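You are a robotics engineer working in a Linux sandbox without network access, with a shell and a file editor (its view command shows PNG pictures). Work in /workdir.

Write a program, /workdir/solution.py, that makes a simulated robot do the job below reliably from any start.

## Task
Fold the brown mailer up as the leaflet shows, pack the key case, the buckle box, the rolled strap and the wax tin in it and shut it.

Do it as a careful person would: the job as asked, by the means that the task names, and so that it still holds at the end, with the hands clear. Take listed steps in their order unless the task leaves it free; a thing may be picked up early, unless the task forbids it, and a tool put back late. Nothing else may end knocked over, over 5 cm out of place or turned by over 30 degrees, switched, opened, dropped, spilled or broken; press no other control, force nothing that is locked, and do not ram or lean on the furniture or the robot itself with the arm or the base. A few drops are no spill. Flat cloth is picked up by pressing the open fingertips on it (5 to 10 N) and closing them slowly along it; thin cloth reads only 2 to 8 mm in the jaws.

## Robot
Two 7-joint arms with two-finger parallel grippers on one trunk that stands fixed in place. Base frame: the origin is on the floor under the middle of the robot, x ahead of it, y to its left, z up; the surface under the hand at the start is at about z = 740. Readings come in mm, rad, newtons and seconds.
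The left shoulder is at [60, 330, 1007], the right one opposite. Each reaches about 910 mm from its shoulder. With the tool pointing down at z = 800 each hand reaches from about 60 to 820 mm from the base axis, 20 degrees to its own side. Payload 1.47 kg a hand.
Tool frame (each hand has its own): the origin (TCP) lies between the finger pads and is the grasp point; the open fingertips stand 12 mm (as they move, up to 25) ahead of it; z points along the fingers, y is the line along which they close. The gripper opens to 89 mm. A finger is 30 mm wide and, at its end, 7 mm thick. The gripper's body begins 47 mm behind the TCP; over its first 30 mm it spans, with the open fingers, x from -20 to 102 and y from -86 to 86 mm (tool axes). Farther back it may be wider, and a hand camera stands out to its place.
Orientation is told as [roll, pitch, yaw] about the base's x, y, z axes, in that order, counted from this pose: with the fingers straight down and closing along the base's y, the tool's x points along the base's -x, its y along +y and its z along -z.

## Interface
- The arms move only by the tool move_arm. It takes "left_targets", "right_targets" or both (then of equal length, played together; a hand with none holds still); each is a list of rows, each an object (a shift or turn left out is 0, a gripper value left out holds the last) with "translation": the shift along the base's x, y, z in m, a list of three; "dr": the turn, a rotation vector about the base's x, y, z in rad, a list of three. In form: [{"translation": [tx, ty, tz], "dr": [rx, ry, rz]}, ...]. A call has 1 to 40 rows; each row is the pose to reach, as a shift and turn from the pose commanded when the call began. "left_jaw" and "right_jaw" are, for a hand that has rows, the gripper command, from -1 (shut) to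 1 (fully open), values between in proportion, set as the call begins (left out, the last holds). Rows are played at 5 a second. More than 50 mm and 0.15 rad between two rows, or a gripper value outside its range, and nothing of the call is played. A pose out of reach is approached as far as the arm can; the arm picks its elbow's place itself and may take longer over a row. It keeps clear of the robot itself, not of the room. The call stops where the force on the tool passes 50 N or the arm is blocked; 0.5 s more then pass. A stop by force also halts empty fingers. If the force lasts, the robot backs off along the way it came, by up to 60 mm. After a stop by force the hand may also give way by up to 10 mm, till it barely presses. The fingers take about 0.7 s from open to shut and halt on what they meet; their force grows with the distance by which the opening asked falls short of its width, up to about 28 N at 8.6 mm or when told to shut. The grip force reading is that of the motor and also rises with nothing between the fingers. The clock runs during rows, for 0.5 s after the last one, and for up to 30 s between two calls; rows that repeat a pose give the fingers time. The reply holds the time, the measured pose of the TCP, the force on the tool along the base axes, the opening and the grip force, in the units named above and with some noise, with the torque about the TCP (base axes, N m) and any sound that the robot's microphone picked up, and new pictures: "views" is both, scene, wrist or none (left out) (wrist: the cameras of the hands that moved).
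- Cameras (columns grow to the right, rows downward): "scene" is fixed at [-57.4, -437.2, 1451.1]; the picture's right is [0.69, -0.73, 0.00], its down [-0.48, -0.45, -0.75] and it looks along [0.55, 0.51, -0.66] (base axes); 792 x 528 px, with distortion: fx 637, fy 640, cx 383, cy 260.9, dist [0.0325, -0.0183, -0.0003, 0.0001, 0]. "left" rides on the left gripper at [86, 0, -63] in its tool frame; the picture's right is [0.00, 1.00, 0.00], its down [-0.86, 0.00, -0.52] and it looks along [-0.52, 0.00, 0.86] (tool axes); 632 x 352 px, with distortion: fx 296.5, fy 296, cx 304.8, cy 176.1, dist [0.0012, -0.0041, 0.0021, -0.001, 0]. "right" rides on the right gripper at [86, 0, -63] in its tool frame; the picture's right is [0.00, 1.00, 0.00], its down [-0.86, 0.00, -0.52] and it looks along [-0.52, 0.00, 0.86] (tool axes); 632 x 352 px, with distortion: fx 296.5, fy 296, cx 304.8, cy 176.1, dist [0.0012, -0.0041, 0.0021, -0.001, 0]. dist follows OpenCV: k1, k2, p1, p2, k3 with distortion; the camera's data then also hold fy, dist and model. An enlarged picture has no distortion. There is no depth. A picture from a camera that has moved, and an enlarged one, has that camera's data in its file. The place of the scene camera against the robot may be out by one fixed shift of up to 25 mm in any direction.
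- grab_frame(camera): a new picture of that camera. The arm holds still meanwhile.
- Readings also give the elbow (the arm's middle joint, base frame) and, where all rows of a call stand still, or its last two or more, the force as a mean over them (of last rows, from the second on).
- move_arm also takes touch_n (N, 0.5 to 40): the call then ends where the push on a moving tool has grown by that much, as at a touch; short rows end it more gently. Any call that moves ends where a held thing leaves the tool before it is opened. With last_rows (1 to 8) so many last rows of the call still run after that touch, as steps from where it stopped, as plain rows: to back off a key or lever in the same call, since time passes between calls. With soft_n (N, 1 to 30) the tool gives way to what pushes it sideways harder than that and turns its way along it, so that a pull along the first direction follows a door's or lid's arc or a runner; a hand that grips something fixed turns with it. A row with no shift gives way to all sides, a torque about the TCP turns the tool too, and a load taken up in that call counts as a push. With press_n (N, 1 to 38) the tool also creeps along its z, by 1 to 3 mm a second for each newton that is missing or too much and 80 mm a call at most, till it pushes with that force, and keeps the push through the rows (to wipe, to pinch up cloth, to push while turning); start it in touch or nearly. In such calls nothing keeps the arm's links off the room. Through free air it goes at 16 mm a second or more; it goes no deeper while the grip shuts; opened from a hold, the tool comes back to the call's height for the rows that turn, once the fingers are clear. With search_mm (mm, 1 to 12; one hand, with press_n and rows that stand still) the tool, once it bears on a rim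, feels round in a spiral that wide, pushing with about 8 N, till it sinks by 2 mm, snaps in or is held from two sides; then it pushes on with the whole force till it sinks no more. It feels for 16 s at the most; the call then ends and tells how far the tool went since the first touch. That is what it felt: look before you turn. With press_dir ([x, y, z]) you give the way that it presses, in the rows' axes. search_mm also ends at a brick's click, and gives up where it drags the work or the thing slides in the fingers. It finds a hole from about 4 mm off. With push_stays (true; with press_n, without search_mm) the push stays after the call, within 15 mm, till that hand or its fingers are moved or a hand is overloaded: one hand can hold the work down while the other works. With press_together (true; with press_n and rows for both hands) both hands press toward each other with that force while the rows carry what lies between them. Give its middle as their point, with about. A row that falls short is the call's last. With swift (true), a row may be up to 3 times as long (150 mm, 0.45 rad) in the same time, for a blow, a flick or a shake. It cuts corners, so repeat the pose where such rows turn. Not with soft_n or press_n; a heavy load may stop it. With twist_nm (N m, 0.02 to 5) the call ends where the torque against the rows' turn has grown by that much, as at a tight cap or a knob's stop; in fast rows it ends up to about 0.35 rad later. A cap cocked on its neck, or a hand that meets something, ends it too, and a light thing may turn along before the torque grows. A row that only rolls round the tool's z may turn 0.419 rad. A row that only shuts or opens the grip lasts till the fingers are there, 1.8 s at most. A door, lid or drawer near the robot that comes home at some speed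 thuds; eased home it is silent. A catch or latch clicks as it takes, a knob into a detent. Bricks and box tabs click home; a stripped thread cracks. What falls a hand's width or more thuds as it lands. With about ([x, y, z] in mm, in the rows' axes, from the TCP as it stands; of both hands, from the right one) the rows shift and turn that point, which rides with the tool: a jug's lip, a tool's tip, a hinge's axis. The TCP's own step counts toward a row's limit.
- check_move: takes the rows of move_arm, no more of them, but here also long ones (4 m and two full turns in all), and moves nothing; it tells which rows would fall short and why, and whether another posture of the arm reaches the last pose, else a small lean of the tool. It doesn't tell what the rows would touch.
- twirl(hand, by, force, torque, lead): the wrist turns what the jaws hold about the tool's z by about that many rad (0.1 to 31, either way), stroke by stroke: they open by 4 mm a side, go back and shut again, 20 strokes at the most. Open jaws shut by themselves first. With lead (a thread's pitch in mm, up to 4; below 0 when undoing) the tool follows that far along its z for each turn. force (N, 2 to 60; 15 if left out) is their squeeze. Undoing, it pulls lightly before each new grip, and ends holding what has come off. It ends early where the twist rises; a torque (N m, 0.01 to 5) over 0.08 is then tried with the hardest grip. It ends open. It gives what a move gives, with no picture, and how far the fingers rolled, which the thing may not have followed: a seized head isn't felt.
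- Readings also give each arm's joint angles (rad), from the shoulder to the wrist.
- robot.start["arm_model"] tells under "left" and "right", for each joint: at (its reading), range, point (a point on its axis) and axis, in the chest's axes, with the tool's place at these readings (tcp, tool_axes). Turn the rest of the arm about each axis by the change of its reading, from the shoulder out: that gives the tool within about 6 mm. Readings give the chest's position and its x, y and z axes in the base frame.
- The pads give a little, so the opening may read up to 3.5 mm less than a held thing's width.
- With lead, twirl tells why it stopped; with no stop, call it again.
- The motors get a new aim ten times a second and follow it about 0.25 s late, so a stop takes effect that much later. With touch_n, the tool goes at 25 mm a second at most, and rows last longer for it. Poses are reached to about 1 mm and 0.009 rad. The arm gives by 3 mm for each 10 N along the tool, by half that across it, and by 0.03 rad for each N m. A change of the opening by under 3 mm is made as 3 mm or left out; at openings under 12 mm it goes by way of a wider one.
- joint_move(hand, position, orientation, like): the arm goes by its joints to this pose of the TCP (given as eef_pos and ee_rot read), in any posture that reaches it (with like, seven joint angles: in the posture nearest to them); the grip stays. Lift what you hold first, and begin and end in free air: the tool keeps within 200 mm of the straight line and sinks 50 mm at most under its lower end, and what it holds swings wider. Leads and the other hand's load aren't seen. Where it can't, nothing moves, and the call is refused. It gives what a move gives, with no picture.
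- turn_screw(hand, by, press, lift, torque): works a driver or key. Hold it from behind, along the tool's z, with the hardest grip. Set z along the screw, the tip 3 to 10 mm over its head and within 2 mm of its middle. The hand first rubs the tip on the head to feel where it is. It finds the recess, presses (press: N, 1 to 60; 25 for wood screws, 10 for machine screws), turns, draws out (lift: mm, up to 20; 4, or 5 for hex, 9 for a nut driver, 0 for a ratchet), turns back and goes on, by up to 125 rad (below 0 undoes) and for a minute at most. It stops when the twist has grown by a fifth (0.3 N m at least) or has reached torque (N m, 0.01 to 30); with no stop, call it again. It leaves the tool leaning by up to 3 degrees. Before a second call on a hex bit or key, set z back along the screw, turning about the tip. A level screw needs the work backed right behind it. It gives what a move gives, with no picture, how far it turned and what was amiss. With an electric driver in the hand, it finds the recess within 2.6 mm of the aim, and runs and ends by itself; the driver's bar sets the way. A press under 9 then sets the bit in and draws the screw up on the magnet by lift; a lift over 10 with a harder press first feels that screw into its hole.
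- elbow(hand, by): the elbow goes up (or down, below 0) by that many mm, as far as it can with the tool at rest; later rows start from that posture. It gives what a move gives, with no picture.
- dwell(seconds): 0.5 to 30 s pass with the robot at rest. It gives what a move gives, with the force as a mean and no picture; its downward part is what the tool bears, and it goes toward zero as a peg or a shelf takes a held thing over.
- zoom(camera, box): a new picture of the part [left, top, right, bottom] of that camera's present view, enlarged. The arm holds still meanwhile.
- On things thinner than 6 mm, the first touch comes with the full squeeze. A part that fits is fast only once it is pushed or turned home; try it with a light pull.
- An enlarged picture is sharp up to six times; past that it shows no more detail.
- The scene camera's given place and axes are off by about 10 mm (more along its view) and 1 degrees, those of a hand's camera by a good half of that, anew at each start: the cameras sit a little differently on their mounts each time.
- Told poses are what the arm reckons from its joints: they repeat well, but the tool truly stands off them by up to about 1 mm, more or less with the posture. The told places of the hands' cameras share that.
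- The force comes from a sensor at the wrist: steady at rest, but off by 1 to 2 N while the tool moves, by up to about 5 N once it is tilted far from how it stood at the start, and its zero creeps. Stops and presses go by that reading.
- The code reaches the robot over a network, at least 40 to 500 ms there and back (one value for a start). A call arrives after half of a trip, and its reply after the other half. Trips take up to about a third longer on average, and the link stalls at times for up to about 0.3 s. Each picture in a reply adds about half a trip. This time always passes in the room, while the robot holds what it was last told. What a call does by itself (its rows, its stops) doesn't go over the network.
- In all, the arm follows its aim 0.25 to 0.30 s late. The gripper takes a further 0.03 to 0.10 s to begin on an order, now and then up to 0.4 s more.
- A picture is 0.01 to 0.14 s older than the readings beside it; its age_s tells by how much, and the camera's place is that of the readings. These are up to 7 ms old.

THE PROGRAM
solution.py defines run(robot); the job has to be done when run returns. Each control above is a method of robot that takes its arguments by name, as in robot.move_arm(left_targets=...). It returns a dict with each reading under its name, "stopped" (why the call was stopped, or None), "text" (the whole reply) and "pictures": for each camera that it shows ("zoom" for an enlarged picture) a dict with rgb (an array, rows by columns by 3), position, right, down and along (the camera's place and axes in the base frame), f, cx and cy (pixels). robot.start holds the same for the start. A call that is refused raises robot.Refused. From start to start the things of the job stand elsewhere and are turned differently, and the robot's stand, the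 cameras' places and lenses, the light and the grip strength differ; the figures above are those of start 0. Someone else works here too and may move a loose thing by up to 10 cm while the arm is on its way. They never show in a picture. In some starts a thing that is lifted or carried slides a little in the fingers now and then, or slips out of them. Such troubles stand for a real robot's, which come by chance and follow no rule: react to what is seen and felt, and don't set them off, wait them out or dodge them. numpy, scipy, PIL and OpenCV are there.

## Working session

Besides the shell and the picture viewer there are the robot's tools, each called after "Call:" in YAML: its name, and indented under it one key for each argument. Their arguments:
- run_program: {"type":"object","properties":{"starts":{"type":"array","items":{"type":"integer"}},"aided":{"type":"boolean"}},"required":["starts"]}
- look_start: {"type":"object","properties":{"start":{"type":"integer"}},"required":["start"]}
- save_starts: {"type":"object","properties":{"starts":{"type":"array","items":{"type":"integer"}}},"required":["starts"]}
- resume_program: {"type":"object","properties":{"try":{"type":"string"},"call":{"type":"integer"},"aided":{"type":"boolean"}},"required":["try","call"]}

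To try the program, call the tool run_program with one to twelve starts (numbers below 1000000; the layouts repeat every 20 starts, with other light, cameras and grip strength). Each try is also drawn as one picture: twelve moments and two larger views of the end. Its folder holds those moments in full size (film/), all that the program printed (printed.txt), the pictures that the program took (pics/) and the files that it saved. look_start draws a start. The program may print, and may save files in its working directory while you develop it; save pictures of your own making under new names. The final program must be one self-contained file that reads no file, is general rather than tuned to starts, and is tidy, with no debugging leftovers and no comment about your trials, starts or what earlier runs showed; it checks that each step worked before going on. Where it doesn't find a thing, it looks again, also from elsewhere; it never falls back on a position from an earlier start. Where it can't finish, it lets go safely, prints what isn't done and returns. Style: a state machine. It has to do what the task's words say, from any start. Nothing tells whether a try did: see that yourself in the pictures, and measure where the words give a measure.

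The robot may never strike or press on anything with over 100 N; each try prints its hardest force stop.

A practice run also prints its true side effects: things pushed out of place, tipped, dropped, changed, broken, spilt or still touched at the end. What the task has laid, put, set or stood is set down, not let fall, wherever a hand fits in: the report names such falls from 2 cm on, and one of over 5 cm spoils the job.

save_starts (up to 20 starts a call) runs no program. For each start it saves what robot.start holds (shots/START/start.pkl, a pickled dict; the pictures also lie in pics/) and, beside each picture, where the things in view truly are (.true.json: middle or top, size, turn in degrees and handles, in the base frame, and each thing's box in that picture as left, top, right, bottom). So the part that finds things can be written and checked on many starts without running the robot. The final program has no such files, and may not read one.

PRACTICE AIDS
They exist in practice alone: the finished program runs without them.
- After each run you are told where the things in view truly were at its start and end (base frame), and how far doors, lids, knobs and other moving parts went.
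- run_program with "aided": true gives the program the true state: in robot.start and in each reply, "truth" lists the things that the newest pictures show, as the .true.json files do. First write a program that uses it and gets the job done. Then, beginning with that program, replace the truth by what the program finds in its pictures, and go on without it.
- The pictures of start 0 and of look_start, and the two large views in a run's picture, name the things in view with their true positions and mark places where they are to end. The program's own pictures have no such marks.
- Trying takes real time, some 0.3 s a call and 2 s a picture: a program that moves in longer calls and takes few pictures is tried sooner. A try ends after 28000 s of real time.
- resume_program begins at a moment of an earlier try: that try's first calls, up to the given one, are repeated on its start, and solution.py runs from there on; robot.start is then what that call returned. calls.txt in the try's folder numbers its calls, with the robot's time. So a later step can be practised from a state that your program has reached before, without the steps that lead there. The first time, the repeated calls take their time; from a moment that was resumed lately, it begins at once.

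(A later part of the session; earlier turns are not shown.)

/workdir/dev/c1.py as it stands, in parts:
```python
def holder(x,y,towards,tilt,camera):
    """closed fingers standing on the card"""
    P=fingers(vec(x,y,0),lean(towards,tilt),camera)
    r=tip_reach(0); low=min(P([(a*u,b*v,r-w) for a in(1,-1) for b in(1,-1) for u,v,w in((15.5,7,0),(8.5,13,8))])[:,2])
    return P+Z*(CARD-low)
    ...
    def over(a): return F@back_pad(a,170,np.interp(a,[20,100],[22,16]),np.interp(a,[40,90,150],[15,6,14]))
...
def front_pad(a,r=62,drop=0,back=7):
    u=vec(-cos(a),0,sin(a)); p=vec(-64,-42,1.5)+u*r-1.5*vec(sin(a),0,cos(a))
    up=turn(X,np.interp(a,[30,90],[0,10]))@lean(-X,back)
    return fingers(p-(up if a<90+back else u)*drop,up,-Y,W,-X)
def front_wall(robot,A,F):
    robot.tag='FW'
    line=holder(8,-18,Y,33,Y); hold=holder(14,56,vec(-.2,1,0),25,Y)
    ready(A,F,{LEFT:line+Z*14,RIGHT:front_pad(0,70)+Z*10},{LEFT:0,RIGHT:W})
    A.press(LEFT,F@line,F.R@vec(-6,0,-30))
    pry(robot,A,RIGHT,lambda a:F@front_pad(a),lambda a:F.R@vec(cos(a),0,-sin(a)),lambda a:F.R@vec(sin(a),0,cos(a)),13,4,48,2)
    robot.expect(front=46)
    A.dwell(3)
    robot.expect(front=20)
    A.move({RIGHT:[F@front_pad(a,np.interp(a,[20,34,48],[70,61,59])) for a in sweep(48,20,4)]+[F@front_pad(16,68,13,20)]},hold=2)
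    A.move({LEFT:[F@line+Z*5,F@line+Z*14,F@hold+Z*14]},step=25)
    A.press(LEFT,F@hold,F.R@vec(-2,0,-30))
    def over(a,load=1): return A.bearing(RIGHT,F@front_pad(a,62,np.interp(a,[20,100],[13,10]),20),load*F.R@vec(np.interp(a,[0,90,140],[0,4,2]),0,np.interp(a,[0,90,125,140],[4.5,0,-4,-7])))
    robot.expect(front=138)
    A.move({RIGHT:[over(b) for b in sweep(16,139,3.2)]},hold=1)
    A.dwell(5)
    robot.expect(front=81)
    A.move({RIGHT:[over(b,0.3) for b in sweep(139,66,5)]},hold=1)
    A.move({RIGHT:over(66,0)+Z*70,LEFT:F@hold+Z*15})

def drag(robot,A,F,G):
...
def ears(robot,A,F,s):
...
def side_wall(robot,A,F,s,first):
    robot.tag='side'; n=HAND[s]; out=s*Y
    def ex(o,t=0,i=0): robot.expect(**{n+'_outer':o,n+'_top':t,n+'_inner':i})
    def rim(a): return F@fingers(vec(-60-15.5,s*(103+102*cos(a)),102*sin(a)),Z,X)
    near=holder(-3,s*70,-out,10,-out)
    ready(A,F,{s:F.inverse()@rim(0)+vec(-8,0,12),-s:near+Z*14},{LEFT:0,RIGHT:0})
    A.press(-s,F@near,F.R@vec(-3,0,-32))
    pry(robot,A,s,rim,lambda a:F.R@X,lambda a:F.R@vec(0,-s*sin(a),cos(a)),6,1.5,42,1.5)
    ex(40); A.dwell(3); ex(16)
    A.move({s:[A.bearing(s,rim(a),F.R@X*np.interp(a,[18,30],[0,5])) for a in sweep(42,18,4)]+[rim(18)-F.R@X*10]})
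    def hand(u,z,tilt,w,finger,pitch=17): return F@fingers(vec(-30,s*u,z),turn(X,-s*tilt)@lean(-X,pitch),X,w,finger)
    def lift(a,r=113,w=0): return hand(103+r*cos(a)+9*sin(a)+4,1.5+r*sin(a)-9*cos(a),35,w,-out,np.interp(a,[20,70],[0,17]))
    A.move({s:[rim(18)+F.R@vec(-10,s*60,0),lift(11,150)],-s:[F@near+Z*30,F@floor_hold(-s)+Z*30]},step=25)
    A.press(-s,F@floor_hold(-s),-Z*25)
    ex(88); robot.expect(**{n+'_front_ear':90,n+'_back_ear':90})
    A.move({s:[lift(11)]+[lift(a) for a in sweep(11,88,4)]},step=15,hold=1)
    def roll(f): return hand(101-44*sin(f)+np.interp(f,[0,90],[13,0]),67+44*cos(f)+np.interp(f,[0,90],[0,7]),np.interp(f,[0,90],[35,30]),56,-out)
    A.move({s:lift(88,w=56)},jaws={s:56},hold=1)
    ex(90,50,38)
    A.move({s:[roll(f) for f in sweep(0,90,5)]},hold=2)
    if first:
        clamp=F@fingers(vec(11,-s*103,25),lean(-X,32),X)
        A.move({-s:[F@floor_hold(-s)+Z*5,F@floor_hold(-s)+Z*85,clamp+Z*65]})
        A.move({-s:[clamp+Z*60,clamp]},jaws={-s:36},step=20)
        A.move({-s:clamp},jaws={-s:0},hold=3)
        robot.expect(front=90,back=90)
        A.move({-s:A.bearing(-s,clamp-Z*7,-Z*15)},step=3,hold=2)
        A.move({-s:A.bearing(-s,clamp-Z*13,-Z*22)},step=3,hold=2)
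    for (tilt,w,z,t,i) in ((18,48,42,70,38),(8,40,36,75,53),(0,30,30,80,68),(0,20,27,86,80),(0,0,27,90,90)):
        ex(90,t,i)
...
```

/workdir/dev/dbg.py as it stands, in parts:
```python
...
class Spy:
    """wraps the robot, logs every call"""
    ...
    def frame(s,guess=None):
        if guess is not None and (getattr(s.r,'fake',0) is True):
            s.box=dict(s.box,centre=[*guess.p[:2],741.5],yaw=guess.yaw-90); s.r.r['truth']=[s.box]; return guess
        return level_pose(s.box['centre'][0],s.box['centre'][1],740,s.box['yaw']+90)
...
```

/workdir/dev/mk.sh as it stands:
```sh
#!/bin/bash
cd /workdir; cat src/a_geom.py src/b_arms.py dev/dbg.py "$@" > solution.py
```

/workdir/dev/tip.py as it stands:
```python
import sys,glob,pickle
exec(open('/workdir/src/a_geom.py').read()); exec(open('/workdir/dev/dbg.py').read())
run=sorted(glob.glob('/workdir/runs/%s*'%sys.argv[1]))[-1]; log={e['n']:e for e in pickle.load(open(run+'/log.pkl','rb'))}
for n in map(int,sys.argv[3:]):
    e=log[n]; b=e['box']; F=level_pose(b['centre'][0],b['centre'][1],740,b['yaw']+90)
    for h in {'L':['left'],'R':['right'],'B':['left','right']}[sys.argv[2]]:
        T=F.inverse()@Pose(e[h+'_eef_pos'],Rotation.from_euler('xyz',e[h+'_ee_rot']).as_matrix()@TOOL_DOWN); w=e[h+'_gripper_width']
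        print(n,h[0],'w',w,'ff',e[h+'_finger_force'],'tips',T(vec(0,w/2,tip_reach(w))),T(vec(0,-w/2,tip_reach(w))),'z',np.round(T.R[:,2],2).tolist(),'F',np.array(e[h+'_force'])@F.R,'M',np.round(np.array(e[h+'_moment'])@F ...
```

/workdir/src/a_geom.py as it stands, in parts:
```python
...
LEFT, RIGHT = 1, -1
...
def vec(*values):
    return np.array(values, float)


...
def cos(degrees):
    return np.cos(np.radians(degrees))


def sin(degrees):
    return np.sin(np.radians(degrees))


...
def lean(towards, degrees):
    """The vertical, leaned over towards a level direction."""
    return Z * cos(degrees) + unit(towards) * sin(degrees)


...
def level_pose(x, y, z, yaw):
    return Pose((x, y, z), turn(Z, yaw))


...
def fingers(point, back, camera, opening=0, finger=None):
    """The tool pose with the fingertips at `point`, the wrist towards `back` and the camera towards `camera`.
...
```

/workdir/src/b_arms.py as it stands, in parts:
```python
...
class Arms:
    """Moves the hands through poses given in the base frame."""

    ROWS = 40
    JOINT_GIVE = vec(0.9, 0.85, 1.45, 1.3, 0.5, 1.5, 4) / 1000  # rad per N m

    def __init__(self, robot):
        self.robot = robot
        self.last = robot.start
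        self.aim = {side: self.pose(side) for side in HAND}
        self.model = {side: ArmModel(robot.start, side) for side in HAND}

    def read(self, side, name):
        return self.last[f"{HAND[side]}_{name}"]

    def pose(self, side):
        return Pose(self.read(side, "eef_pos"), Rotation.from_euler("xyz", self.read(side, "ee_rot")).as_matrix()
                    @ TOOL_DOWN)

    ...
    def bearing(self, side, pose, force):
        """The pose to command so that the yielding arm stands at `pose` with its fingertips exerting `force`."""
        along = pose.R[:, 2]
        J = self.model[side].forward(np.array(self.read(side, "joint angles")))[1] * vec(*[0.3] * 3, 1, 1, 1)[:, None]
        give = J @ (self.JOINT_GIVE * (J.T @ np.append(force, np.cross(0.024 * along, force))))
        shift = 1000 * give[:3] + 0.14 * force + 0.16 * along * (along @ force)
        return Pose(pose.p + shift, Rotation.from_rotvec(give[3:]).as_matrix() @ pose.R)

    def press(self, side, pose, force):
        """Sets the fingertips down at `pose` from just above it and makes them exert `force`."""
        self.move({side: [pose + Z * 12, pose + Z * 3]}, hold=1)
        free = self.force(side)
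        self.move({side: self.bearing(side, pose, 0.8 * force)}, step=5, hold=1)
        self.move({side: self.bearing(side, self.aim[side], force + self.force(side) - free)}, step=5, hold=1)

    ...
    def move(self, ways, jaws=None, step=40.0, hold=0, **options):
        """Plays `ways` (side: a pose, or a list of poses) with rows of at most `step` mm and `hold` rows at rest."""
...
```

```bash
cd /workdir; sed -n '11,27p' runs/038_*/printed.txt; python3 dev/tip.py 038 B 31 32 36 39 40 41 42 43 77 78; python3 - <<'E'
import pickle,numpy as np
L=pickle.load(open('/workdir/runs/038_start11/log.pkl','rb'))
for e in L:
    if e['n'] in(40,41,76,77,78): print(e['n'],e['left_joint angles'],e['right_joint angles'],e['left_elbow'],e['right_elbow'])
E
```

```text
16 t67 BW L[-0 -0 -0]w60 R[-0 0 -0]w0 (426,232,-0) 18/0 
18 t70 BW L[-0 -0 -0]w60 R[-3 -1 21]w0 (426,232,0) 18/0 
19 t72 BW L[-1 -0 -0]w60 R[-1 0 29]w0 (426,232,0) 18/0 
20 t79 BW L[1 -1 1]w60 R[-1 0 29]w0 (426,232,0) 18/0 LW=8 lid=10
22 t88 BW L[-0 -1 -1]w60 R[-1 0 29]w0 (426,232,0) 18/0 back=76 LW=2 lid=1
23 t90 BW L[-0 -0 -0]w60 R[-0 0 0]w0 (426,232,-0) 18/0 
29 t105 FW L[2 -0 22]w0 R[-0 0 0]w60 (426,232,-0) 18/0 
30 t106 FW L[4 -0 32]w0 R[-0 -0 0]w60 (426,232,-0) 18/0 
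32 t110 FW L[5 -0 31]w0 R[-12 -1 -0]w63 (426,232,-0) 18/0 
extra 1.5
33 t116 FW L[5 -0 31]w0 R[-10 1 4]w62 (426,232,-0) 18/0 front=45
grip 9.5 lift 4.5
34 t119 FW L[5 -0 31]w0 R[-10 1 4]w62 (426,232,-0) 18/0 
35 t122 FW L[5 -0 32]w0 R[-0 0 0]w60 (426,232,-0) 18/0 front=22
36 t124 FW L[-1 -0 -1]w0 R[-1 0 0]w60 (426,232,-0) 18/0 
38 t127 FW L[-1 0 22]w0 R[-0 0 0]w60 (426,232,-0) 18/0 
39 t128 FW L[0 1 30]w0 R[-0 0 0]w60 (426,232,-0) 18/0 
31 l w 0.0 ff 18.3 tips [  5.1 -17.4  10.5] [  5.1 -17.4  10.5] z [-0.0, -0.54, -0.84] F [ 4.5 -0.1 32. ] M [0.07, -0.17, 0.01]
31 r w 60.1 ff 0.0 tips [-133.9  -42.3    2.8] [-74.2 -42.1  10.1] z [0.12, -0.0, -0.99] F [-0.3  0.2  0.2] M [-0.03, -0.03, -0.01]
32 l w 0.0 ff 19.3 tips [  5.2 -17.4  10.5] [  5.2 -17.4  10.5] z [-0.0, -0.54, -0.84] F [ 4.9 -0.1 31.5] M [0.07, -0.17, 0.02]
32 r w 62.9 ff 6.3 tips [-126.5  -43.6    1.8] [-64.  -43.6   8.8] z [0.11, -0.0, -0.99] F [-11.9  -1.   -0.2] M [0.04, 0.22, -0.04]
36 l w 0.0 ff 18.8 tips [13.2 56.8 25. ] [13.2 56.8 25. ] z [0.08, -0.42, -0.91] F [-0.6 -0.4 -0.6] M [0.03, -0.09, 0.05]
36 r w 60.1 ff 0.1 tips [-125.4  -41.9    6.8] [-69.  -42.   27.4] z [0.34, -0.0, -0.94] F [-0.5  0.4  0.1] M [-0.05, -0.06, -0.03]
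39 l w 0.0 ff 19.0 tips [11.6 56.6  8.4] [11.6 56.6  8.4] z [0.08, -0.41, -0.91] F [ 0.5  0.9 30.5] M [0.18, -0.13, 0.02]
39 r w 60.1 ff 0.1 tips [-125.8  -42.1    7. ] [-69.3 -42.1  27.6] z [0.34, -0.0, -0.94] F [-0.4  0.1  0.1] M [-0.02, -0.05, -0.01]
40 l w 0.0 ff 18.8 tips [10.6 56.8  8.4] [10.6 56.8  8.4] z [0.02, -0.4, -0.91] F [10.1  2.1 29. ] M [0.61, 0.46, 0.08]
40 r w 64.8 ff 10.9 tips [-50.8 -36.3  45.7] [ 10.2 -43.   66.6] z [0.33, 0.13, -0.93] F [-18.2  -1.6  17. ] M [-0.03, 0.77, 0.14]
41 l w 0.0 ff 18.9 tips [ 9.7 56.   8.4] [ 9.7 56.   8.4] z [0.01, -0.4, -0.91] F [12.1  2.1 29.4] M [0.72, 0.65, 0.0]
41 r w 64.5 ff 8.1 tips [-53.  -36.8  39.4] [  7.4 -44.4  60.7] z [0.34, 0.13, -0.93] F [-13.8   0.4   9.7] M [0.12, 0.38, 0.21]
42 l w 0.0 ff 19.6 tips [ 9.2 55.7  8.5] [ 9.2 55.7  8.5] z [0.01, -0.4, -0.91] F [10.3  2.1 30.9] M [0.65, 0.6, -0.05]
42 r w 60.5 ff 0.1 tips [-105.1  -30.1   48.2] [-48.8 -38.   69. ] z [0.35, 0.05, -0.93] F [-0.3  0.5  0.1] M [-0.08, -0.04, -0.02]
43 l w 0.0 ff 18.6 tips [13.  54.  25.7] [13.  54.  25.7] z [0.01, -0.42, -0.91] F [-0.9 -0.7 -0.7] M [0.03, -0.11, 0.05]
43 r w 60.5 ff 0.0 tips [-101.3  -26.8  117.7] [-45.2 -35.6 138.5] z [0.35, 0.04, -0.93] F [-0.4  0.2  0.2] M [-0.04, -0.05, -0.02]
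77 l w 0.0 ff 18.3 tips [-82.8 204.7  12.8] [-82.8 204.7  12.8] z [0.0, 0.0, -1.0] F [-0.4 -0.  -0.6] M [-0.0, -0.05, 0.0]
77 r w 0.0 ff 18.6 tips [-2.2 69.   4.4] [-2.2 69.   4.4] z [0.0, 0.17, -0.99] F [ 0.8 -0.  25.3] M [-0.32, -0.09, 0.03]
78 l w 0.0 ff 18.0 tips [-82.6 204.8  12.6] [-82.6 204.8  12.6] z [0.0, 0.0, -1.0] F [-0.5  0.1 -0.7] M [-0.02, -0.09, -0.01]
78 r w 0.0 ff 18.9 tips [-2.6 68.7  5.4] [-2.6 68.7  5.4] z [0.0, 0.16, -0.99] F [0.2 0.4 0.5] M [-0.07, -0.01, 0.0]
40 [-0.005, 0.045, 0.009, 2.698, 1.103, 0.414, 0.846] [1.056, 0.552, -0.105, 1.89, -0.016, 0.342, 2.208] [126.0, 330.2, 1297.0] [162.1, -159.9, 1228.8]
41 [-0.005, 0.047, 0.007, 2.695, 1.089, 0.417, 0.859] [1.058, 0.562, -0.108, 1.897, -0.019, 0.316, 2.21] [126.0, 330.2, 1297.0] [163.0, -157.9, 1227.0]
76 [-0.286, -0.351, 0.007, 3.049, 0.009, 0.443, 0.169] [0.979, 1.171, 0.065, 0.805, 0.103, 1.077, 2.073] [11.0, 315.1, 1300.1] [218.9, -87.0, 1073.0]
77 [-0.286, -0.351, 0.007, 3.049, 0.009, 0.443, 0.169] [0.986, 1.18, 0.058, 0.799, 0.098, 1.077, 2.077] [11.0, 315.1, 1300.1] [218.1, -85.9, 1069.9]
78 [-0.286, -0.351, 0.007, 3.049, 0.009, 0.443, 0.169] [0.988, 1.175, 0.054, 0.806, 0.098, 1.077, 2.077] [11.0, 315.1, 1300.1] [216.9, -85.9, 1071.9]
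```

```bash
cd /workdir; python3 - <<'E'
import pickle,glob,numpy as np
from scipy.spatial.transform import Rotation as R
out=[]
for r in ('032','035','036','038'):
    for e in pickle.load(open(glob.glob(f'/workdir/runs/{r}*/log.pkl')[0],'rb')):
        for h,(p,M) in e['cmd'].items():
            out.append((round(np.linalg.norm(p-e[h+'_eef_pos']),1),r,e['n'],h,round(np.linalg.norm(e[h+'_force'])),e['tag']))
out.sort(reverse=True); seen=set()
for o in out:
    k=(o[1],o[3],o[5])
    if k not in seen and len(seen)<12: seen.add(k); print(o)
print([o for o in out if o[1]=='038' and o[2]==77])
L=pickle.load(open(glob.glob(f'/workdir/runs/038*/log.pkl')[0],'rb'))
print([e['text'] for e in L if e['n']==78][0][:600])
E
```

```text
(np.float64(28.0), '035', 98, 'right', 31, 'side')
(np.float64(27.7), '038', 77, 'right', 25, 'side')
(np.float64(25.3), '036', 7, 'right', 27, 'BW')
(np.float64(24.8), '035', 8, 'right', 28, 'BW')
(np.float64(24.7), '032', 14, 'right', 28, 'BW')
(np.float64(24.6), '038', 9, 'right', 28, 'BW')
(np.float64(23.7), '038', 57, 'right', 28, 'ears')
(np.float64(23.3), '035', 60, 'right', 26, 'ears')
(np.float64(21.0), '035', 86, 'left', 31, 'side')
(np.float64(20.2), '035', 35, 'left', 32, 'FW')
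(np.float64(19.8), '038', 35, 'left', 32, 'FW')
(np.float64(18.8), '036', 39, 'left', 31, 'FW')
[(np.float64(27.7), '038', 77, 'right', 25, 'side'), (np.float64(0.8), '038', 77, 'left', 1, 'side')]
t: 251.0
left_eef_pos: [292.0, 396.9, 777.2]
left_ee_rot: [0.0, 0.0, -2.684]
left_force: [-0.5, -0.1, -0.7]
left_moment: [0.02, -0.09, -0.01]
left_gripper_width: 0.0
left_finger_force: 18.0
left_joint angles: [-0.286, -0.351, 0.007, 3.049, 0.009, 0.443, 0.169]
left_elbow: [11.0, 315.1, 1300.1]
right_eef_pos: [425.3, 306.0, 769.7]
right_ee_rot: [-0.003, -0.162, 2.03]
right_force: [0.0, 0.4, 0.5]
right_moment: [-0.06, -0.04, 0.0]
right_gripper_width: 0.0
right_finger_force: 18.9
right_joint angles: [0.988, 1.175, 0.054, 0.806, 0.098, 1.077, 2.077]
right_elbow: [216.9, -85.9, 1071.9]
right joints
```

```bash
cd /workdir; python3 - <<'E'
s=open('dev/c1.py').read()
s=s.replace("p=vec(-64,-42,1.5)+u*r","p=vec(-64,62,1.5)+u*r")
s=s.replace("line=holder(8,-18,Y,33,Y); hold=holder(14,56,vec(-.2,1,0),25,Y)","line=holder(8,84,Y,33,Y); hold=holder(24,150,Y,25,Y)")
s=s.replace('''    A.move({RIGHT:over(66,0)+Z*70,LEFT:F@hold+Z*15})
''','''    A.move({RIGHT:over(66,0)+Z*70,LEFT:[F@hold+Z*15,F@(hold+vec(-20,90,60))]})
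def shift(robot,A,F,G):
    robot.tag='shift'
    grip=fingers(vec(-64-28*cos(82),30,1.5+28*sin(82)),lean(-X,8),-Y)
    up=-grip.R[:,2]
    A.move({RIGHT:[F@(grip+up*70),F@(grip+up*45),F@grip]},jaws={RIGHT:40},step=20)
    A.move({RIGHT:F@grip},jaws={RIGHT:0},hold=3)
    A.move({RIGHT:G@grip},step=10,hold=1)
    A.move({RIGHT:G@grip},jaws={RIGHT:30},hold=2)
    A.move({RIGHT:G@(grip+up*70)})
''')
s=s.replace("near=holder(-3,s*70,-out,10,-out)","near=holder(-3,s*55,-out,10,-out)").replace("cos(a)),6,1.5,42,1.5)","cos(a)),5.2,1.7,42,1.5)")
open('dev/c1.py','w').write(s)
s=open('src/b_arms.py').read()
s=s.replace('''        self.move({side: [pose + Z * 12, pose + Z * 3]}, hold=1)
        free''','''        self.move({side: [pose + Z * 12, pose + Z * 3]}, hold=1)
        force = force * min(1, self.MOST_LAG / (np.linalg.norm(self.bearing(side, pose, force).p - pose.p) + 1e-9))
        free''').replace('''    ROWS = 40
''','''    ROWS = 40
    MOST_LAG = 24  # an arm that yields much more than this counts as blocked
''')
open('src/b_arms.py','w').write(s)
E
cat > dev/t8.py <<'E'
def run(robot):
    robot=Spy(robot); A=Arms(robot); F=robot.frame()
    front_wall(robot,A,robot.frame())
    G=level_pose(465,215,740,18); shift(robot,A,robot.frame(),G)
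    ears(robot,A,robot.frame(G),LEFT)
    ears(robot,A,robot.frame(),RIGHT)
    side_wall(robot,A,robot.frame(),LEFT,True)
    side_wall(robot,A,robot.frame(),RIGHT,False)
E
dev/mk.sh dev/c1.py dev/t8.py; python3 dev/fake.py 11 038 23 | grep -v "extra\|grip" | grep "FW\|shift\|camera\|min\|SHORT"
```

```text
left min [-0.7, -0.7, -0.6, 2.0, -0.1, 0.0, -1.1] max [0.4, 0.4, 0.9, 3.0, 1.7, 1.3, 2.0]
right min [0.1, 0.1, -0.5, 1.1, -1.0, 0.2, -0.5] max [1.6, 1.0, 0.5, 2.4, 1.1, 1.1, 2.6]
23 shift R.rib/front -2@1; R.link/front 3@2
24 shift R.link/front 2@1; R.rib/front 3@1
76 side R.link/r front ear -2@3; R.camera/lid 2@5; R.camera/r wing 2@5
86 side R.camera/tuck 1@2; R.camera/lid 2@1
```

```bash
cd /workdir; sed -i 's/vec(11,-s\*103,25),lean(-X,32)/vec(11,-s*103,26),lean(-X,35)/' dev/c1.py; dev/mk.sh dev/c1.py dev/t8.py; sed -n 29p runs/038_*/calls.txt
```

```text
29 89.8 s move_arm
```

Call:
resume_program:
  try: "038_start11"
  call: 29
  aided: true

```text
start 11: the program crashed; ended at 348 s after 97 calls; force stops 5, the hardest at 70 N; side effects: mailer is still touched; mailer front is still touched; picture: runs/039_start11/film.png
truly, at the start (base frame, mm): brown mailer middle [425.0, 232.0, 741.0], turned -107.0 degrees; key case middle [456.0, -230.0, 758.0], turned 82.0 degrees; brown mailer inside top [428.0, 231.0, 743.0], turned -107.0 degrees; buckle box middle [547.0, -245.0, 759.0], turned 82.0 degrees; rolled strap middle [560.0, -149.0, 759.0], turned 82.0 degrees; wax tin middle [470.0, -130.0, 758.0], turned 82.0 degrees; spares board middle [513.0, -195.0, 744.0], turned 82.0 degrees; brown mailer back wall middle [516.0, 203.0, 741.0], turned to -0.0 degrees (shut 90.0, open 0.0); brown mailer right outer wall middle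 [384.0, 103.0, 741.0], turned to 0.0 degrees (shut 90.0, open 0.0); brown mailer front wall middle [334.0, 261.0, 741.0], turned to 0.0 degrees (shut 90.0, open 0.0); brown mailer right back ear middle [476.0, 81.0, 741.0], turned to 0.0 degrees (shut 90.0, open 0.0); brown mailer right front ear middle [296.0, 138.0, 741.0], turned to -0.0 degrees (shut 90.0, open 0.0); brown mailer right wall top middle [374.0, 70.0, 741.0], turned to 0.0 degrees (shut 90.0, open 0.0); brown mailer left outer wall middle [465.0, 361.0, 741.0], turned to 0.0 degrees (shut 90.0, open 0.0); brown mailer right inner wall middle [363.0, 37.0, 741.0], turned to 0.0 degrees (shut 90.0, open 0.0); brown mailer left back ear middle [553.0, 326.0, 741.0], turned to 0.0 degrees (shut 90.0, open 0.0)
truly, at the end (base frame, mm): brown mailer middle [492.0, 194.0, 741.0], turned -74.0 degrees; key case middle [456.0, -230.0, 758.0], turned 82.0 degrees; brown mailer inside top [496.0, 195.0, 743.0], turned -74.0 degrees; buckle box middle [547.0, -245.0, 759.0], turned 82.0 degrees; rolled strap middle [560.0, -149.0, 759.0], turned 82.0 degrees; wax tin middle [470.0, -130.0, 758.0], turned 82.0 degrees; brown mailer right front ear middle [463.0, 82.0, 783.0], turned to 89.9 degrees (shut 90.0, open 0.0); brown mailer front wall middle [412.0, 171.0, 767.0], turned to 53.4 degrees (shut 90.0, open 0.0); brown mailer right outer wall middle [529.0, 65.0, 742.0], turned to 0.1 degrees (shut 90.0, open 0.0); brown mailer back wall middle [565.0, 215.0, 771.0], turned to 67.4 degrees (shut 90.0, open 0.0); brown mailer right wall top middle [539.0, 31.0, 742.0], turned to 0.4 degrees (shut 90.0, open 0.0); brown mailer right inner wall middle [548.0, -2.0, 742.0], turned to 0.2 degrees (shut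 90.0, open 0.0); brown mailer right back ear middle [599.0, 91.0, 770.0], turned to 1.1 degrees (shut 90.0, open 0.0); brown mailer left front ear middle [407.0, 276.0, 783.0], turned to 85.1 degrees (shut 90.0, open 0.0); brown mailer left outer wall middle [458.0, 311.0, 767.0], turned to 54.9 degrees (shut 90.0, open 0.0); brown mailer left back ear middle [510.0, 308.0, 780.0], turned to 80.8 degrees (shut 90.0, open 0.0)
truly, parts that move: brown mailer back wall turns from 90 (shut) to 0 (open) degrees: -0 at the start, -0 to 102.5 on the way, 67.4 at the end; brown mailer right outer wall turns from 90 (shut) to 0 (open) degrees: 0 at the start, -0.1 to 1.9 on the way, 0.1 at the end; brown mailer front wall turns from 90 (shut) to 0 (open) degrees: 0 at the start, -0.1 to 137 on the way, 53.4 at the end; brown mailer right back ear turns from 90 (shut) to 0 (open) degrees: 0 at the start, -2.3 to 1.4 on the way, 1.1 at the end; brown mailer right front ear turns from 90 (shut) to 0 (open) degrees: -0 at the start, -3.3 to 153.7 on the way, 89.9 at the end; brown mailer right wall top turns from 90 (shut) to 0 (open) degrees: 0 at the start, -0.6 to 1 on the way, 0.4 at the end; brown mailer left outer wall turns from 90 (shut) to 0 (open) degrees: 0 at the start, -0.2 to 98.9 on the way, 54.9 at the end; brown mailer right inner wall turns from 90 (shut) to 0 (open) degrees: 0 at the start, 0 to 0.8 on the way, 0.2 at the end
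LFE=120 front=78
78 t307 side L[-8 -1 22]w51 R[7 1 20]w0 (474,219,-0) 18/0 LBE=114 LI=78 LT=15 LO=99 LFE=147
79 t308 side L[-16 -4 38]w42 R[8 1 20]w0 (475,216,-0) 18/0 RFE=92 LBE=112 LI=76 LT=17 LFE=141 STOP stopped in row 5 (left hand): the force on the tool passed its limit at 50 N (the readings are from after the 
80 t310 side L[3 2 18]w36 R[-1 1 4]w0 (483,216,-0) 15/0 LI=84 LT=10 LFE=135 front=75 STOP stopped in row 7 (left hand): the force on the tool passed its limit at 66 N (the readings are from after the 
81 t312 side L[-3 1 8]w29 R[1 -0 2]w0 (484,209,-0) 15/0 RFE=98 LBE=110 LI=86 LT=8 LFE=131 STOP stopped in row 7 (left hand): the force on the tool passed its limit at 50 N (the readings are from after the 
82 t314 side L[-4 1 10]w22 R[-0 -0 3]w0 (487,206,-0) 15/0 RFE=102 LI=84 LT=11 LFE=125 STOP stopped in row 7 (left hand): the force on the tool passed its limit at 70 N (the readings are from after the 
83 t315 side L[-2 2 13]w0 R[-0 0 2]w0 (489,201,-0) 15/0 RFE=106 LBE=115 LI=58 LT=30
84 t316 side L[-0 -2 7]w36 R[0 -1 1]w0 (486,200,6) 16/2 RO=2 LBE=88 LI=62 back=68 LT=18 LO=85 LFE=88 front=77 STOP stopped in row 3 (left hand): the force on the tool passed its limit at 60 N (the readings are from after the 
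85 t318 side L[-1 -0 0]w32 R[-0 0 0]w30 (489,192,-0) 15/0 RFE=90 LBE=83 LI=59 LT=20 LO=76 LFE=86
86 t319 side L[-0 -0 -0]w32 R[-0 0 0]w30 (489,190,-0) 16/0 LBE=81 LI=50 LT=17 LO=56
93 t337 side L[-10 -1 23]w37 R[-0 0 0]w0 (489,190,-0) 16/0 
94 t338 side L[-1 -4 8]w44 R[-0 0 0]w0 (492,194,-0) 16/0 front=55
96 t341 side L[-1 -3 8]w44 R[-0 0 0]w0 (492,194,-0) 16/0 
extra 5.1
grip 0.1 lift 0.4
Traceback (most recent call last):
  File "solution.py", line 506, in run
    side_wall(robot,A,robot.frame(),RIGHT,False)
    ~~~~~~~~~^^^^^^^^^^^^^^^^^^^^^^^^^^^^^^^^^^^
  File "solution.py", line 470, in side_wall
    pry(robot,A,s,rim,lambda a:F.R@X,lambda a:F.R@vec(0,-s*sin(a),cos(a)),5.2,1.7,42,1.5)
    ~~~^^^^^^^^^^^^^^^^^^^^^^^^^^^^^^^^^^^^^^^^^^^^^^^^^^^^^^^^^^^^^^^^^^^^^^^^^^^^^^^^^^
  File "solution.py", line 369, in pry
    if f@inward(last)<1.5 and getattr(robot.r,'fake',0) is not True: raise Trouble('no lift')
                                                                     ^^^^^^^^^^^^^^^^^^^^^^^^
<run_path>.Trouble: no lift
```

```bash
cd /workdir; head -n 44 runs/039_*/printed.txt | cut -c1-170
```

```text
0 t90  L[-0 -0 -0]w60 R[-0 0 0]w0 (426,232,-0) 18/0 back=76
6 t102 FW L[0 0 26]w0 R[-0 0 0]w60 (426,232,-0) 18/0 
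7 t103 FW L[5 1 30]w0 R[-0 0 0]w60 (426,232,-0) 18/0 
9 t107 FW L[5 1 30]w0 R[-12 -0 -0]w62 (426,232,-0) 18/0 front=2
extra 1.8
10 t113 FW L[6 1 29]w0 R[-11 -0 5]w63 (427,232,-0) 18/0 front=45
grip 10.6 lift 4.9
11 t116 FW L[6 0 29]w0 R[-11 -0 5]w63 (427,232,-0) 18/0 
12 t119 FW L[5 1 30]w0 R[-0 0 0]w60 (427,232,-0) 18/0 front=22
13 t121 FW L[-0 -0 -0]w0 R[-0 0 0]w60 (426,232,-0) 18/0 
15 t124 FW L[-1 -0 25]w0 R[-0 0 0]w60 (426,232,0) 18/0 
16 t124 FW L[1 -0 28]w0 R[-0 0 0]w60 (426,232,0) 18/0 
17 t133 FW L[3 -3 27]w0 R[-3 1 5]w61 (431,232,0) 20/0 RFE=-2 LFE=-2 front=136
18 t139 FW L[3 -3 27]w0 R[-3 1 5]w61 (431,232,0) 20/0 RFE=-3
19 t143 FW L[3 -2 27]w0 R[-0 0 0]w60 (431,232,0) 20/0 RFE=-1 LFE=-1 front=80
20 t144 FW L[-1 -0 -0]w0 R[-0 0 0]w60 (430,232,0) 20/0 
22 t148 shift L[-0 -0 -1]w0 R[-0 0 0]w3 (429,231,0) 20/0 front=82
23 t150 shift L[-0 -0 -1]w0 R[-0 0 0]w3 (465,214,0) 18/0 
24 t151 shift L[-0 -0 -1]w0 R[-0 0 0]w30 (465,214,-0) 18/0 front=80
31 t163 ears L[-1 -1 -0]w0 R[-1 -1 20]w0 (465,214,-0) 18/0 
32 t164 ears L[-1 -1 -1]w0 R[-1 -0 26]w0 (465,214,-0) 18/0 
33 t172 ears L[-0 0 -0]w0 R[-1 -0 26]w0 (465,214,-0) 18/0 LFE=143 front=76
35 t179 ears L[-1 -1 -1]w0 R[-1 -0 26]w0 (465,214,-0) 18/0 LFE=83
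36 t181 ears L[-0 -0 -0]w0 R[-2 0 26]w0 (465,214,-0) 18/0 LBE=2
37 t188 ears L[-1 0 -0]w0 R[-1 -0 26]w0 (465,214,-0) 18/0 LBE=140
39 t197 ears L[-0 -0 -0]w0 R[-1 -0 26]w0 (465,214,-0) 18/0 LBE=81
40 t200 ears L[-1 -0 -0]w0 R[-0 0 0]w0 (463,211,-0) 18/0 
43 t206 ears L[-1 -0 -1]w0 R[-0 0 0]w0 (482,226,-0) 18/0 back=68 front=64
45 t209 ears L[-1 1 20]w0 R[-0 0 0]w0 (482,226,-0) 18/0 
46 t210 ears L[-2 1 24]w0 R[-0 0 0]w0 (482,226,-0) 18/0 
47 t218 ears L[-2 1 25]w0 R[0 -1 1]w0 (482,226,-0) 18/0 RFE=154
49 t226 ears L[-2 0 27]w0 R[-0 0 0]w0 (482,226,-0) 18/0 RFE=90
50 t228 ears L[-1 4 27]w0 R[1 -1 1]w0 (484,230,-0) 21/0 
51 t235 ears L[-0 4 27]w0 R[-0 0 1]w0 (484,230,-0) 21/0 RFE=107 front=67
53 t243 ears L[-1 4 27]w0 R[-0 0 0]w0 (484,230,-0) 21/0 RFE=90 front=65
54 t246 side L[-1 0 -0]w0 R[-0 0 -0]w0 (483,230,-0) 21/0 
59 t259 side L[-1 -0 -0]w0 R[-1 -1 18]w0 (483,230,-0) 21/0 
60 t260 side L[-1 -0 -0]w0 R[3 1 21]w0 (483,230,-0) 21/0 
62 t263 side L[-6 0 -1]w0 R[3 1 20]w0 (483,230,-0) 21/0 
extra 0.0
63 t270 side L[-6 2 -1]w0 R[3 1 20]w0 (483,230,-0) 21/0 LI=3 LT=4 LO=40
grip 5.5 lift 1.2
65 t276 side L[-1 -0 -1]w0 R[3 1 20]w0 (483,230,-0) 21/0 LI=1 LT=1 LO=18
66 t278 side L[-1 -0 -0]w0 R[-0 1 0]w0 (481,228,-0) 21/0 
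```

```bash
cd /workdir; ls runs/039_*/film; python3 dev/tip.py 039 B 39 40 41 42 43 44 | cut -c1-150; python3 dev/view.py run=039 views=side,top s=1.1 at=0,0,100 40 42 43 | grep -v "^4"
```

```text
00_15s.png
01_32s.png
02_58s.png
03_84s.png
04_102s.png
05_133s.png
06_151s.png
07_181s.png
08_218s.png
09_263s.png
10_310s.png
11_348s.png
39 l w 0.0 ff 18.6 tips [ 41.6 222.5  22.6] [ 41.6 222.5  22.6] z [0.06, -0.54, -0.84] F [-0.5 -0.5 -0.5] M [0.01, -0.07, 0.04]
39 r w 0.0 ff 18.8 tips [ -3.9 -51.3   7.3] [ -3.9 -51.3   7.3] z [-0.01, 0.34, -0.94] F [-1.3 -0.  26. ] M [-0.19, -0.0, -0.01]
40 l w 0.0 ff 18.7 tips [-25.8 258.2 148.9] [-25.8 258.2 148.9] z [0.05, -0.55, -0.84] F [-0.6 -0.1 -0.5] M [-0.03, -0.07, 0.04]
40 r w 0.0 ff 20.2 tips [ -28.  -260.   147.2] [ -28.  -260.   147.2] z [-0.03, 0.33, -0.94] F [-0.3  0.2  0.1] M [-0.03, -0.04, -0.01]
41 l w 0.0 ff 18.4 tips [-25.5 258.4 149.9] [-25.5 258.4 149.9] z [0.05, -0.55, -0.84] F [-0.6  0.1 -0.4] M [-0.05, -0.08, 0.04]
41 r w 0.0 ff 20.2 tips [ -26.8 -251.7  150.6] [ -26.8 -251.7  150.6] z [0.0, 0.61, -0.79] F [-0.3  0.3  0.2] M [-0.06, -0.05, -0.04]
42 l w 0.0 ff 18.6 tips [-26.4 263.9 147. ] [-26.4 263.9 147. ] z [-0.0, -0.34, -0.94] F [-0.4 -0.2 -0.8] M [-0.03, -0.05, 0.02]
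42 r w 0.0 ff 20.8 tips [ -26.8 -251.8  150.5] [ -26.8 -251.8  150.5] z [0.0, 0.61, -0.79] F [-0.3  0.2  0. ] M [-0.04, -0.05, -0.04]
43 l w 0.0 ff 18.6 tips [-23.5  43.9  22.2] [-23.5  43.9  22.2] z [0.0, -0.34, -0.94] F [-0.6 -0.1 -0.7] M [-0.03, -0.09, 0.03]
43 r w 0.0 ff 20.1 tips [-112.3 -148.9   21.9] [-112.3 -148.9   21.9] z [-0.0, 0.62, -0.79] F [-0.1  0.3  0.1] M [-0.05, -0.04, -0.01]
44 l w 0.0 ff 18.6 tips [-23.4  44.1  11.3] [-23.4  44.1  11.3] z [0.0, -0.34, -0.94] F [-0.6  0.1 -0.7] M [-0.05, -0.09, 0.03]
44 r w 0.0 ff 20.1 tips [-112.4 -148.7   22. ] [-112.4 -148.7   22. ] z [-0.0, 0.62, -0.79] F [-0.1  0.3  0. ] M [-0.04, -0.04, -0.01]
   L tip [-25.8 258.2 148.9] []
   R tip [ -28.  -260.   147.2] []
   gap (np.float64(490.1), 'plate-1', 'plate-1')
   L tip [-26.4 263.9 147. ] []
   R tip [ -26.8 -251.8  150.5] []
   gap (np.float64(488.9), 'plate-1', 'plate-1')
   L tip [-23.5  43.9  22.2] []
   R tip [-112.3 -148.9   21.9] []
   gap (np.float64(182.2), 'plate-1', 'plate-1')
```

View /workdir/pics/v.png

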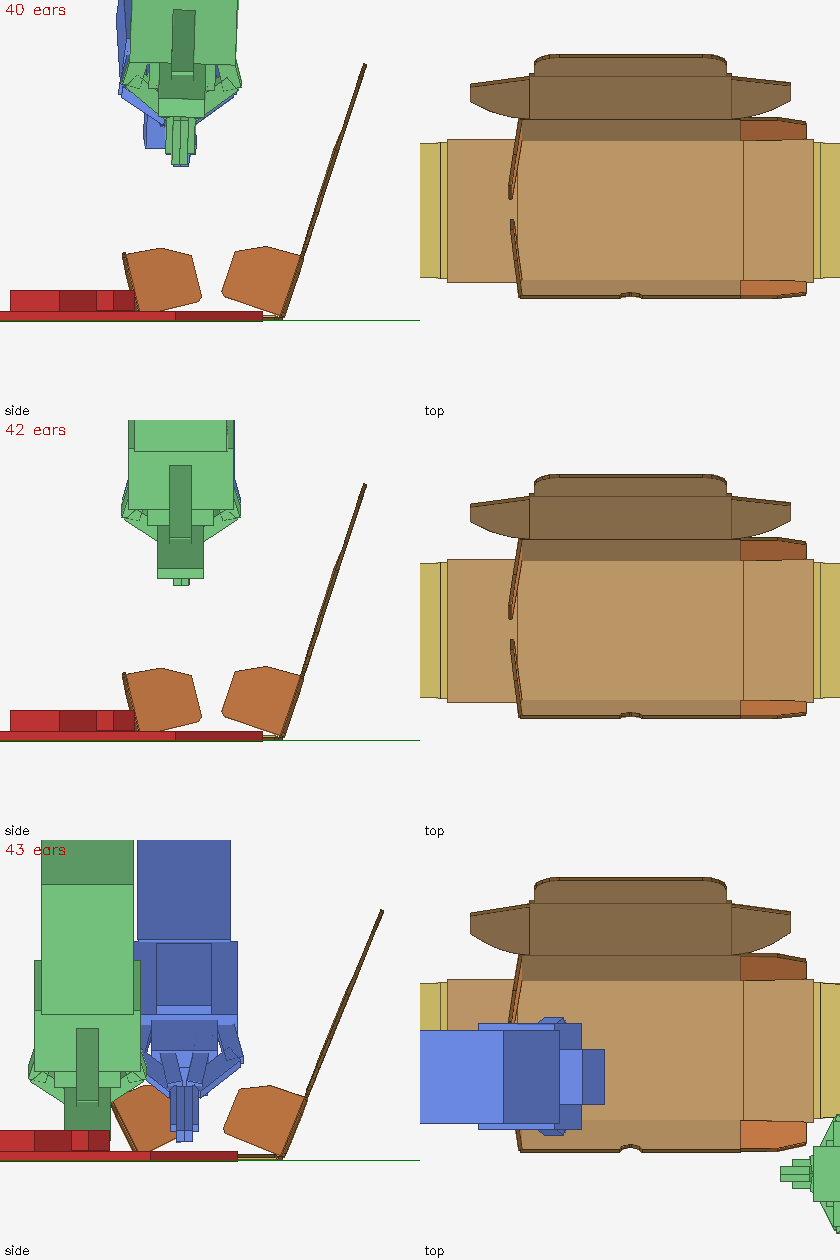

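```bash
cd /workdir; sed -n '45,54p' runs/039_*/printed.txt | cut -c1-170;  python3 dev/tip.py 039 B 72 74 75 76 77 | cut -c1-150; python3 dev/view.py run=039 views=front,side s=2 at=0,0,50 S=420 72 76 77 | cut -c1-250
```

```text
68 t281 side L[-1 -0 -0]w0 R[2 -0 20]w0 (476,226,-0) 22/0 front=69
69 t282 side L[-1 -0 -0]w0 R[0 1 24]w0 (476,226,-0) 22/0 
70 t288 side L[-0 1 -1]w0 R[0 1 24]w0 (476,226,-0) 22/0 LBE=85 LI=5 LT=6 LO=80 LFE=86
72 t293 side L[-1 2 4]w56 R[0 1 24]w0 (476,226,-0) 22/0 LBE=115 LI=46 LT=31 LO=99 LFE=117
73 t297 side L[-0 2 3]w56 R[-0 -0 0]w0 (476,225,-0) 22/0 LFE=115
76 t303 side L[-1 1 3]w56 R[5 1 13]w0 (475,223,-0) 20/0 LFE=113 front=70
77 t305 side L[-1 1 3]w56 R[7 1 21]w0 (474,219,-0) 18/0 RFE=90 LBE=111 LI=49 LO=95 LFE=120 front=78
78 t307 side L[-8 -1 22]w51 R[7 1 20]w0 (474,219,-0) 18/0 LBE=114 LI=78 LT=15 LO=99 LFE=147
79 t308 side L[-16 -4 38]w42 R[8 1 20]w0 (475,216,-0) 18/0 RFE=92 LBE=112 LI=76 LT=17 LFE=141 STOP stopped in row 5 (left hand): the force on the tool passed its limit at
80 t310 side L[3 2 18]w36 R[-1 1 4]w0 (483,216,-0) 15/0 LI=84 LT=10 LFE=135 front=75 STOP stopped in row 7 (left hand): the force on the tool passed its limit at 66 N (th
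72 l w 56.4 ff 0.6 tips [-20.5  57.8  76.1] [-19.4 106.5  47.6] z [0.28, -0.49, -0.82] F [0.  2.2 4.1] M [-0.21, -0.06, 0.04]
72 r w 0.0 ff 18.7 tips [  4.2 -51.4   7.2] [  4.2 -51.4   7.2] z [-0.01, 0.33, -0.94] F [ 0.3  0.8 23.2] M [-0.44, 0.49, 0.12]
74 l w 56.4 ff 0.8 tips [-20.2  58.6  74.9] [-19.2 107.3  46.5] z [0.28, -0.49, -0.83] F [-0.4  1.4  2.8] M [-0.16, -0.05, 0.03]
74 r w 36.0 ff 0.0 tips [  17.9 -119.    26.7] [ 18.3 -83.   26.5] z [0.58, -0.01, -0.82] F [-0.3  0.1  0.4] M [-0.02, 0.01, 0.0]
75 l w 56.4 ff 0.2 tips [-20.2  58.6  74.9] [-19.2 107.3  46.5] z [0.28, -0.49, -0.83] F [-0.1  1.2  2.8] M [-0.14, -0.07, 0.05]
75 r w 0.0 ff 20.2 tips [  18.1 -101.5   27.1] [  18.1 -101.5   27.1] z [0.58, -0.01, -0.82] F [-0.4  0.1  0. ] M [-0.01, -0.07, -0.01]
76 l w 56.4 ff 1.0 tips [-20.9  59.3  74.7] [-21.6 108.   46.3] z [0.3, -0.48, -0.83] F [-0.7  0.9  2.7] M [-0.14, -0.09, 0.04]
76 r w 0.0 ff 20.1 tips [  22.7 -100.9   16.2] [  22.7 -100.9   16.2] z [0.56, 0.0, -0.83] F [ 4.7  0.5 12.7] M [-0.05, 0.6, -0.06]
77 l w 56.4 ff 0.8 tips [-21.2  62.5  75.1] [-23.5 111.2  46.7] z [0.31, -0.47, -0.83] F [-1.3  1.4  3.2] M [-0.15, -0.05, -0.01]
77 r w 0.0 ff 18.7 tips [ 28.5 -96.3  10.8] [ 28.5 -96.3  10.8] z [0.55, 0.03, -0.83] F [ 6.7  1.1 19.8] M [-0.09, 0.93, -0.08]
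72 side {'right back ear': 1.3, 'right front ear': 88.7, 'left wing': 1.2, 'left back ear': 114.7, 'left inner': 45.8, 'back': 68.3, 'left top': 31.2, 'left outer': 98.6, 'left front ear': 117.4, 'front': 69.3}
   L tip [-20.   82.2  61.8] [(-0.0, 'plate1', 'left inner')]
   R tip [  4.2 -51.4   7.2] [(-0.5, 'plate-1', 'floor'), (-0.4, 'plate1', 'floor'), (2.0, 'plate-1', 'table'), (2.1, 'plate1', 'table')]
   gap (np.float64(87.8), 'rib1', 'blackbox')
76 side {'right back ear': 1.3, 'right front ear': 87.7, 'left wing': 1.2, 'left back ear': 114.6, 'left inner': 46.8, 'back': 68.5, 'left top': 33.3, 'left outer': 97.5, 'left front ear': 113.4, 'front': 70.5}
   L tip [-21.2  83.6  60.5] [(-0.2, 'plate1', 'left inner')]
   R tip [  22.7 -100.9   16.2] [(-0.6, 'palm', 'right front ear'), (-0.3, 'inlink1', 'right front ear'), (0.3, 'plate1', 'right front ear'), (0.6, 'plate-1', 'right front ear'), (1.7, 'inlink-1', 'right front ear')]
   gap (np.float64(98.8), 'plate1', 'knuck-1')
77 side {'right back ear': 1.3, 'right front ear': 90.4, 'left wing': 1.2, 'left back ear': 110.7, 'left inner': 49.0, 'back': 68.0, 'left top': 33.7, 'left outer': 95.4, 'left front ear': 119.6, 'front': 77.9}
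   L tip [-22.3  86.8  60.9] [(-0.2, 'plate1', 'left inner')]
   R tip [ 28.5 -96.3  10.8] [(-1.7, 'palm', 'right front ear'), (-0.8, 'plate1', 'floor'), (-0.7, 'plate1', 'right outer'), (-0.6, 'inlink1', 'right front ear'), (-0.6, 'plate-1', 'floor'), (1.8, 'plate1', 'right front ear'), (1.9, 'inlink-1', 'righ
   gap (np.float64(99.7), 'plate1', 'knuck-1')
```

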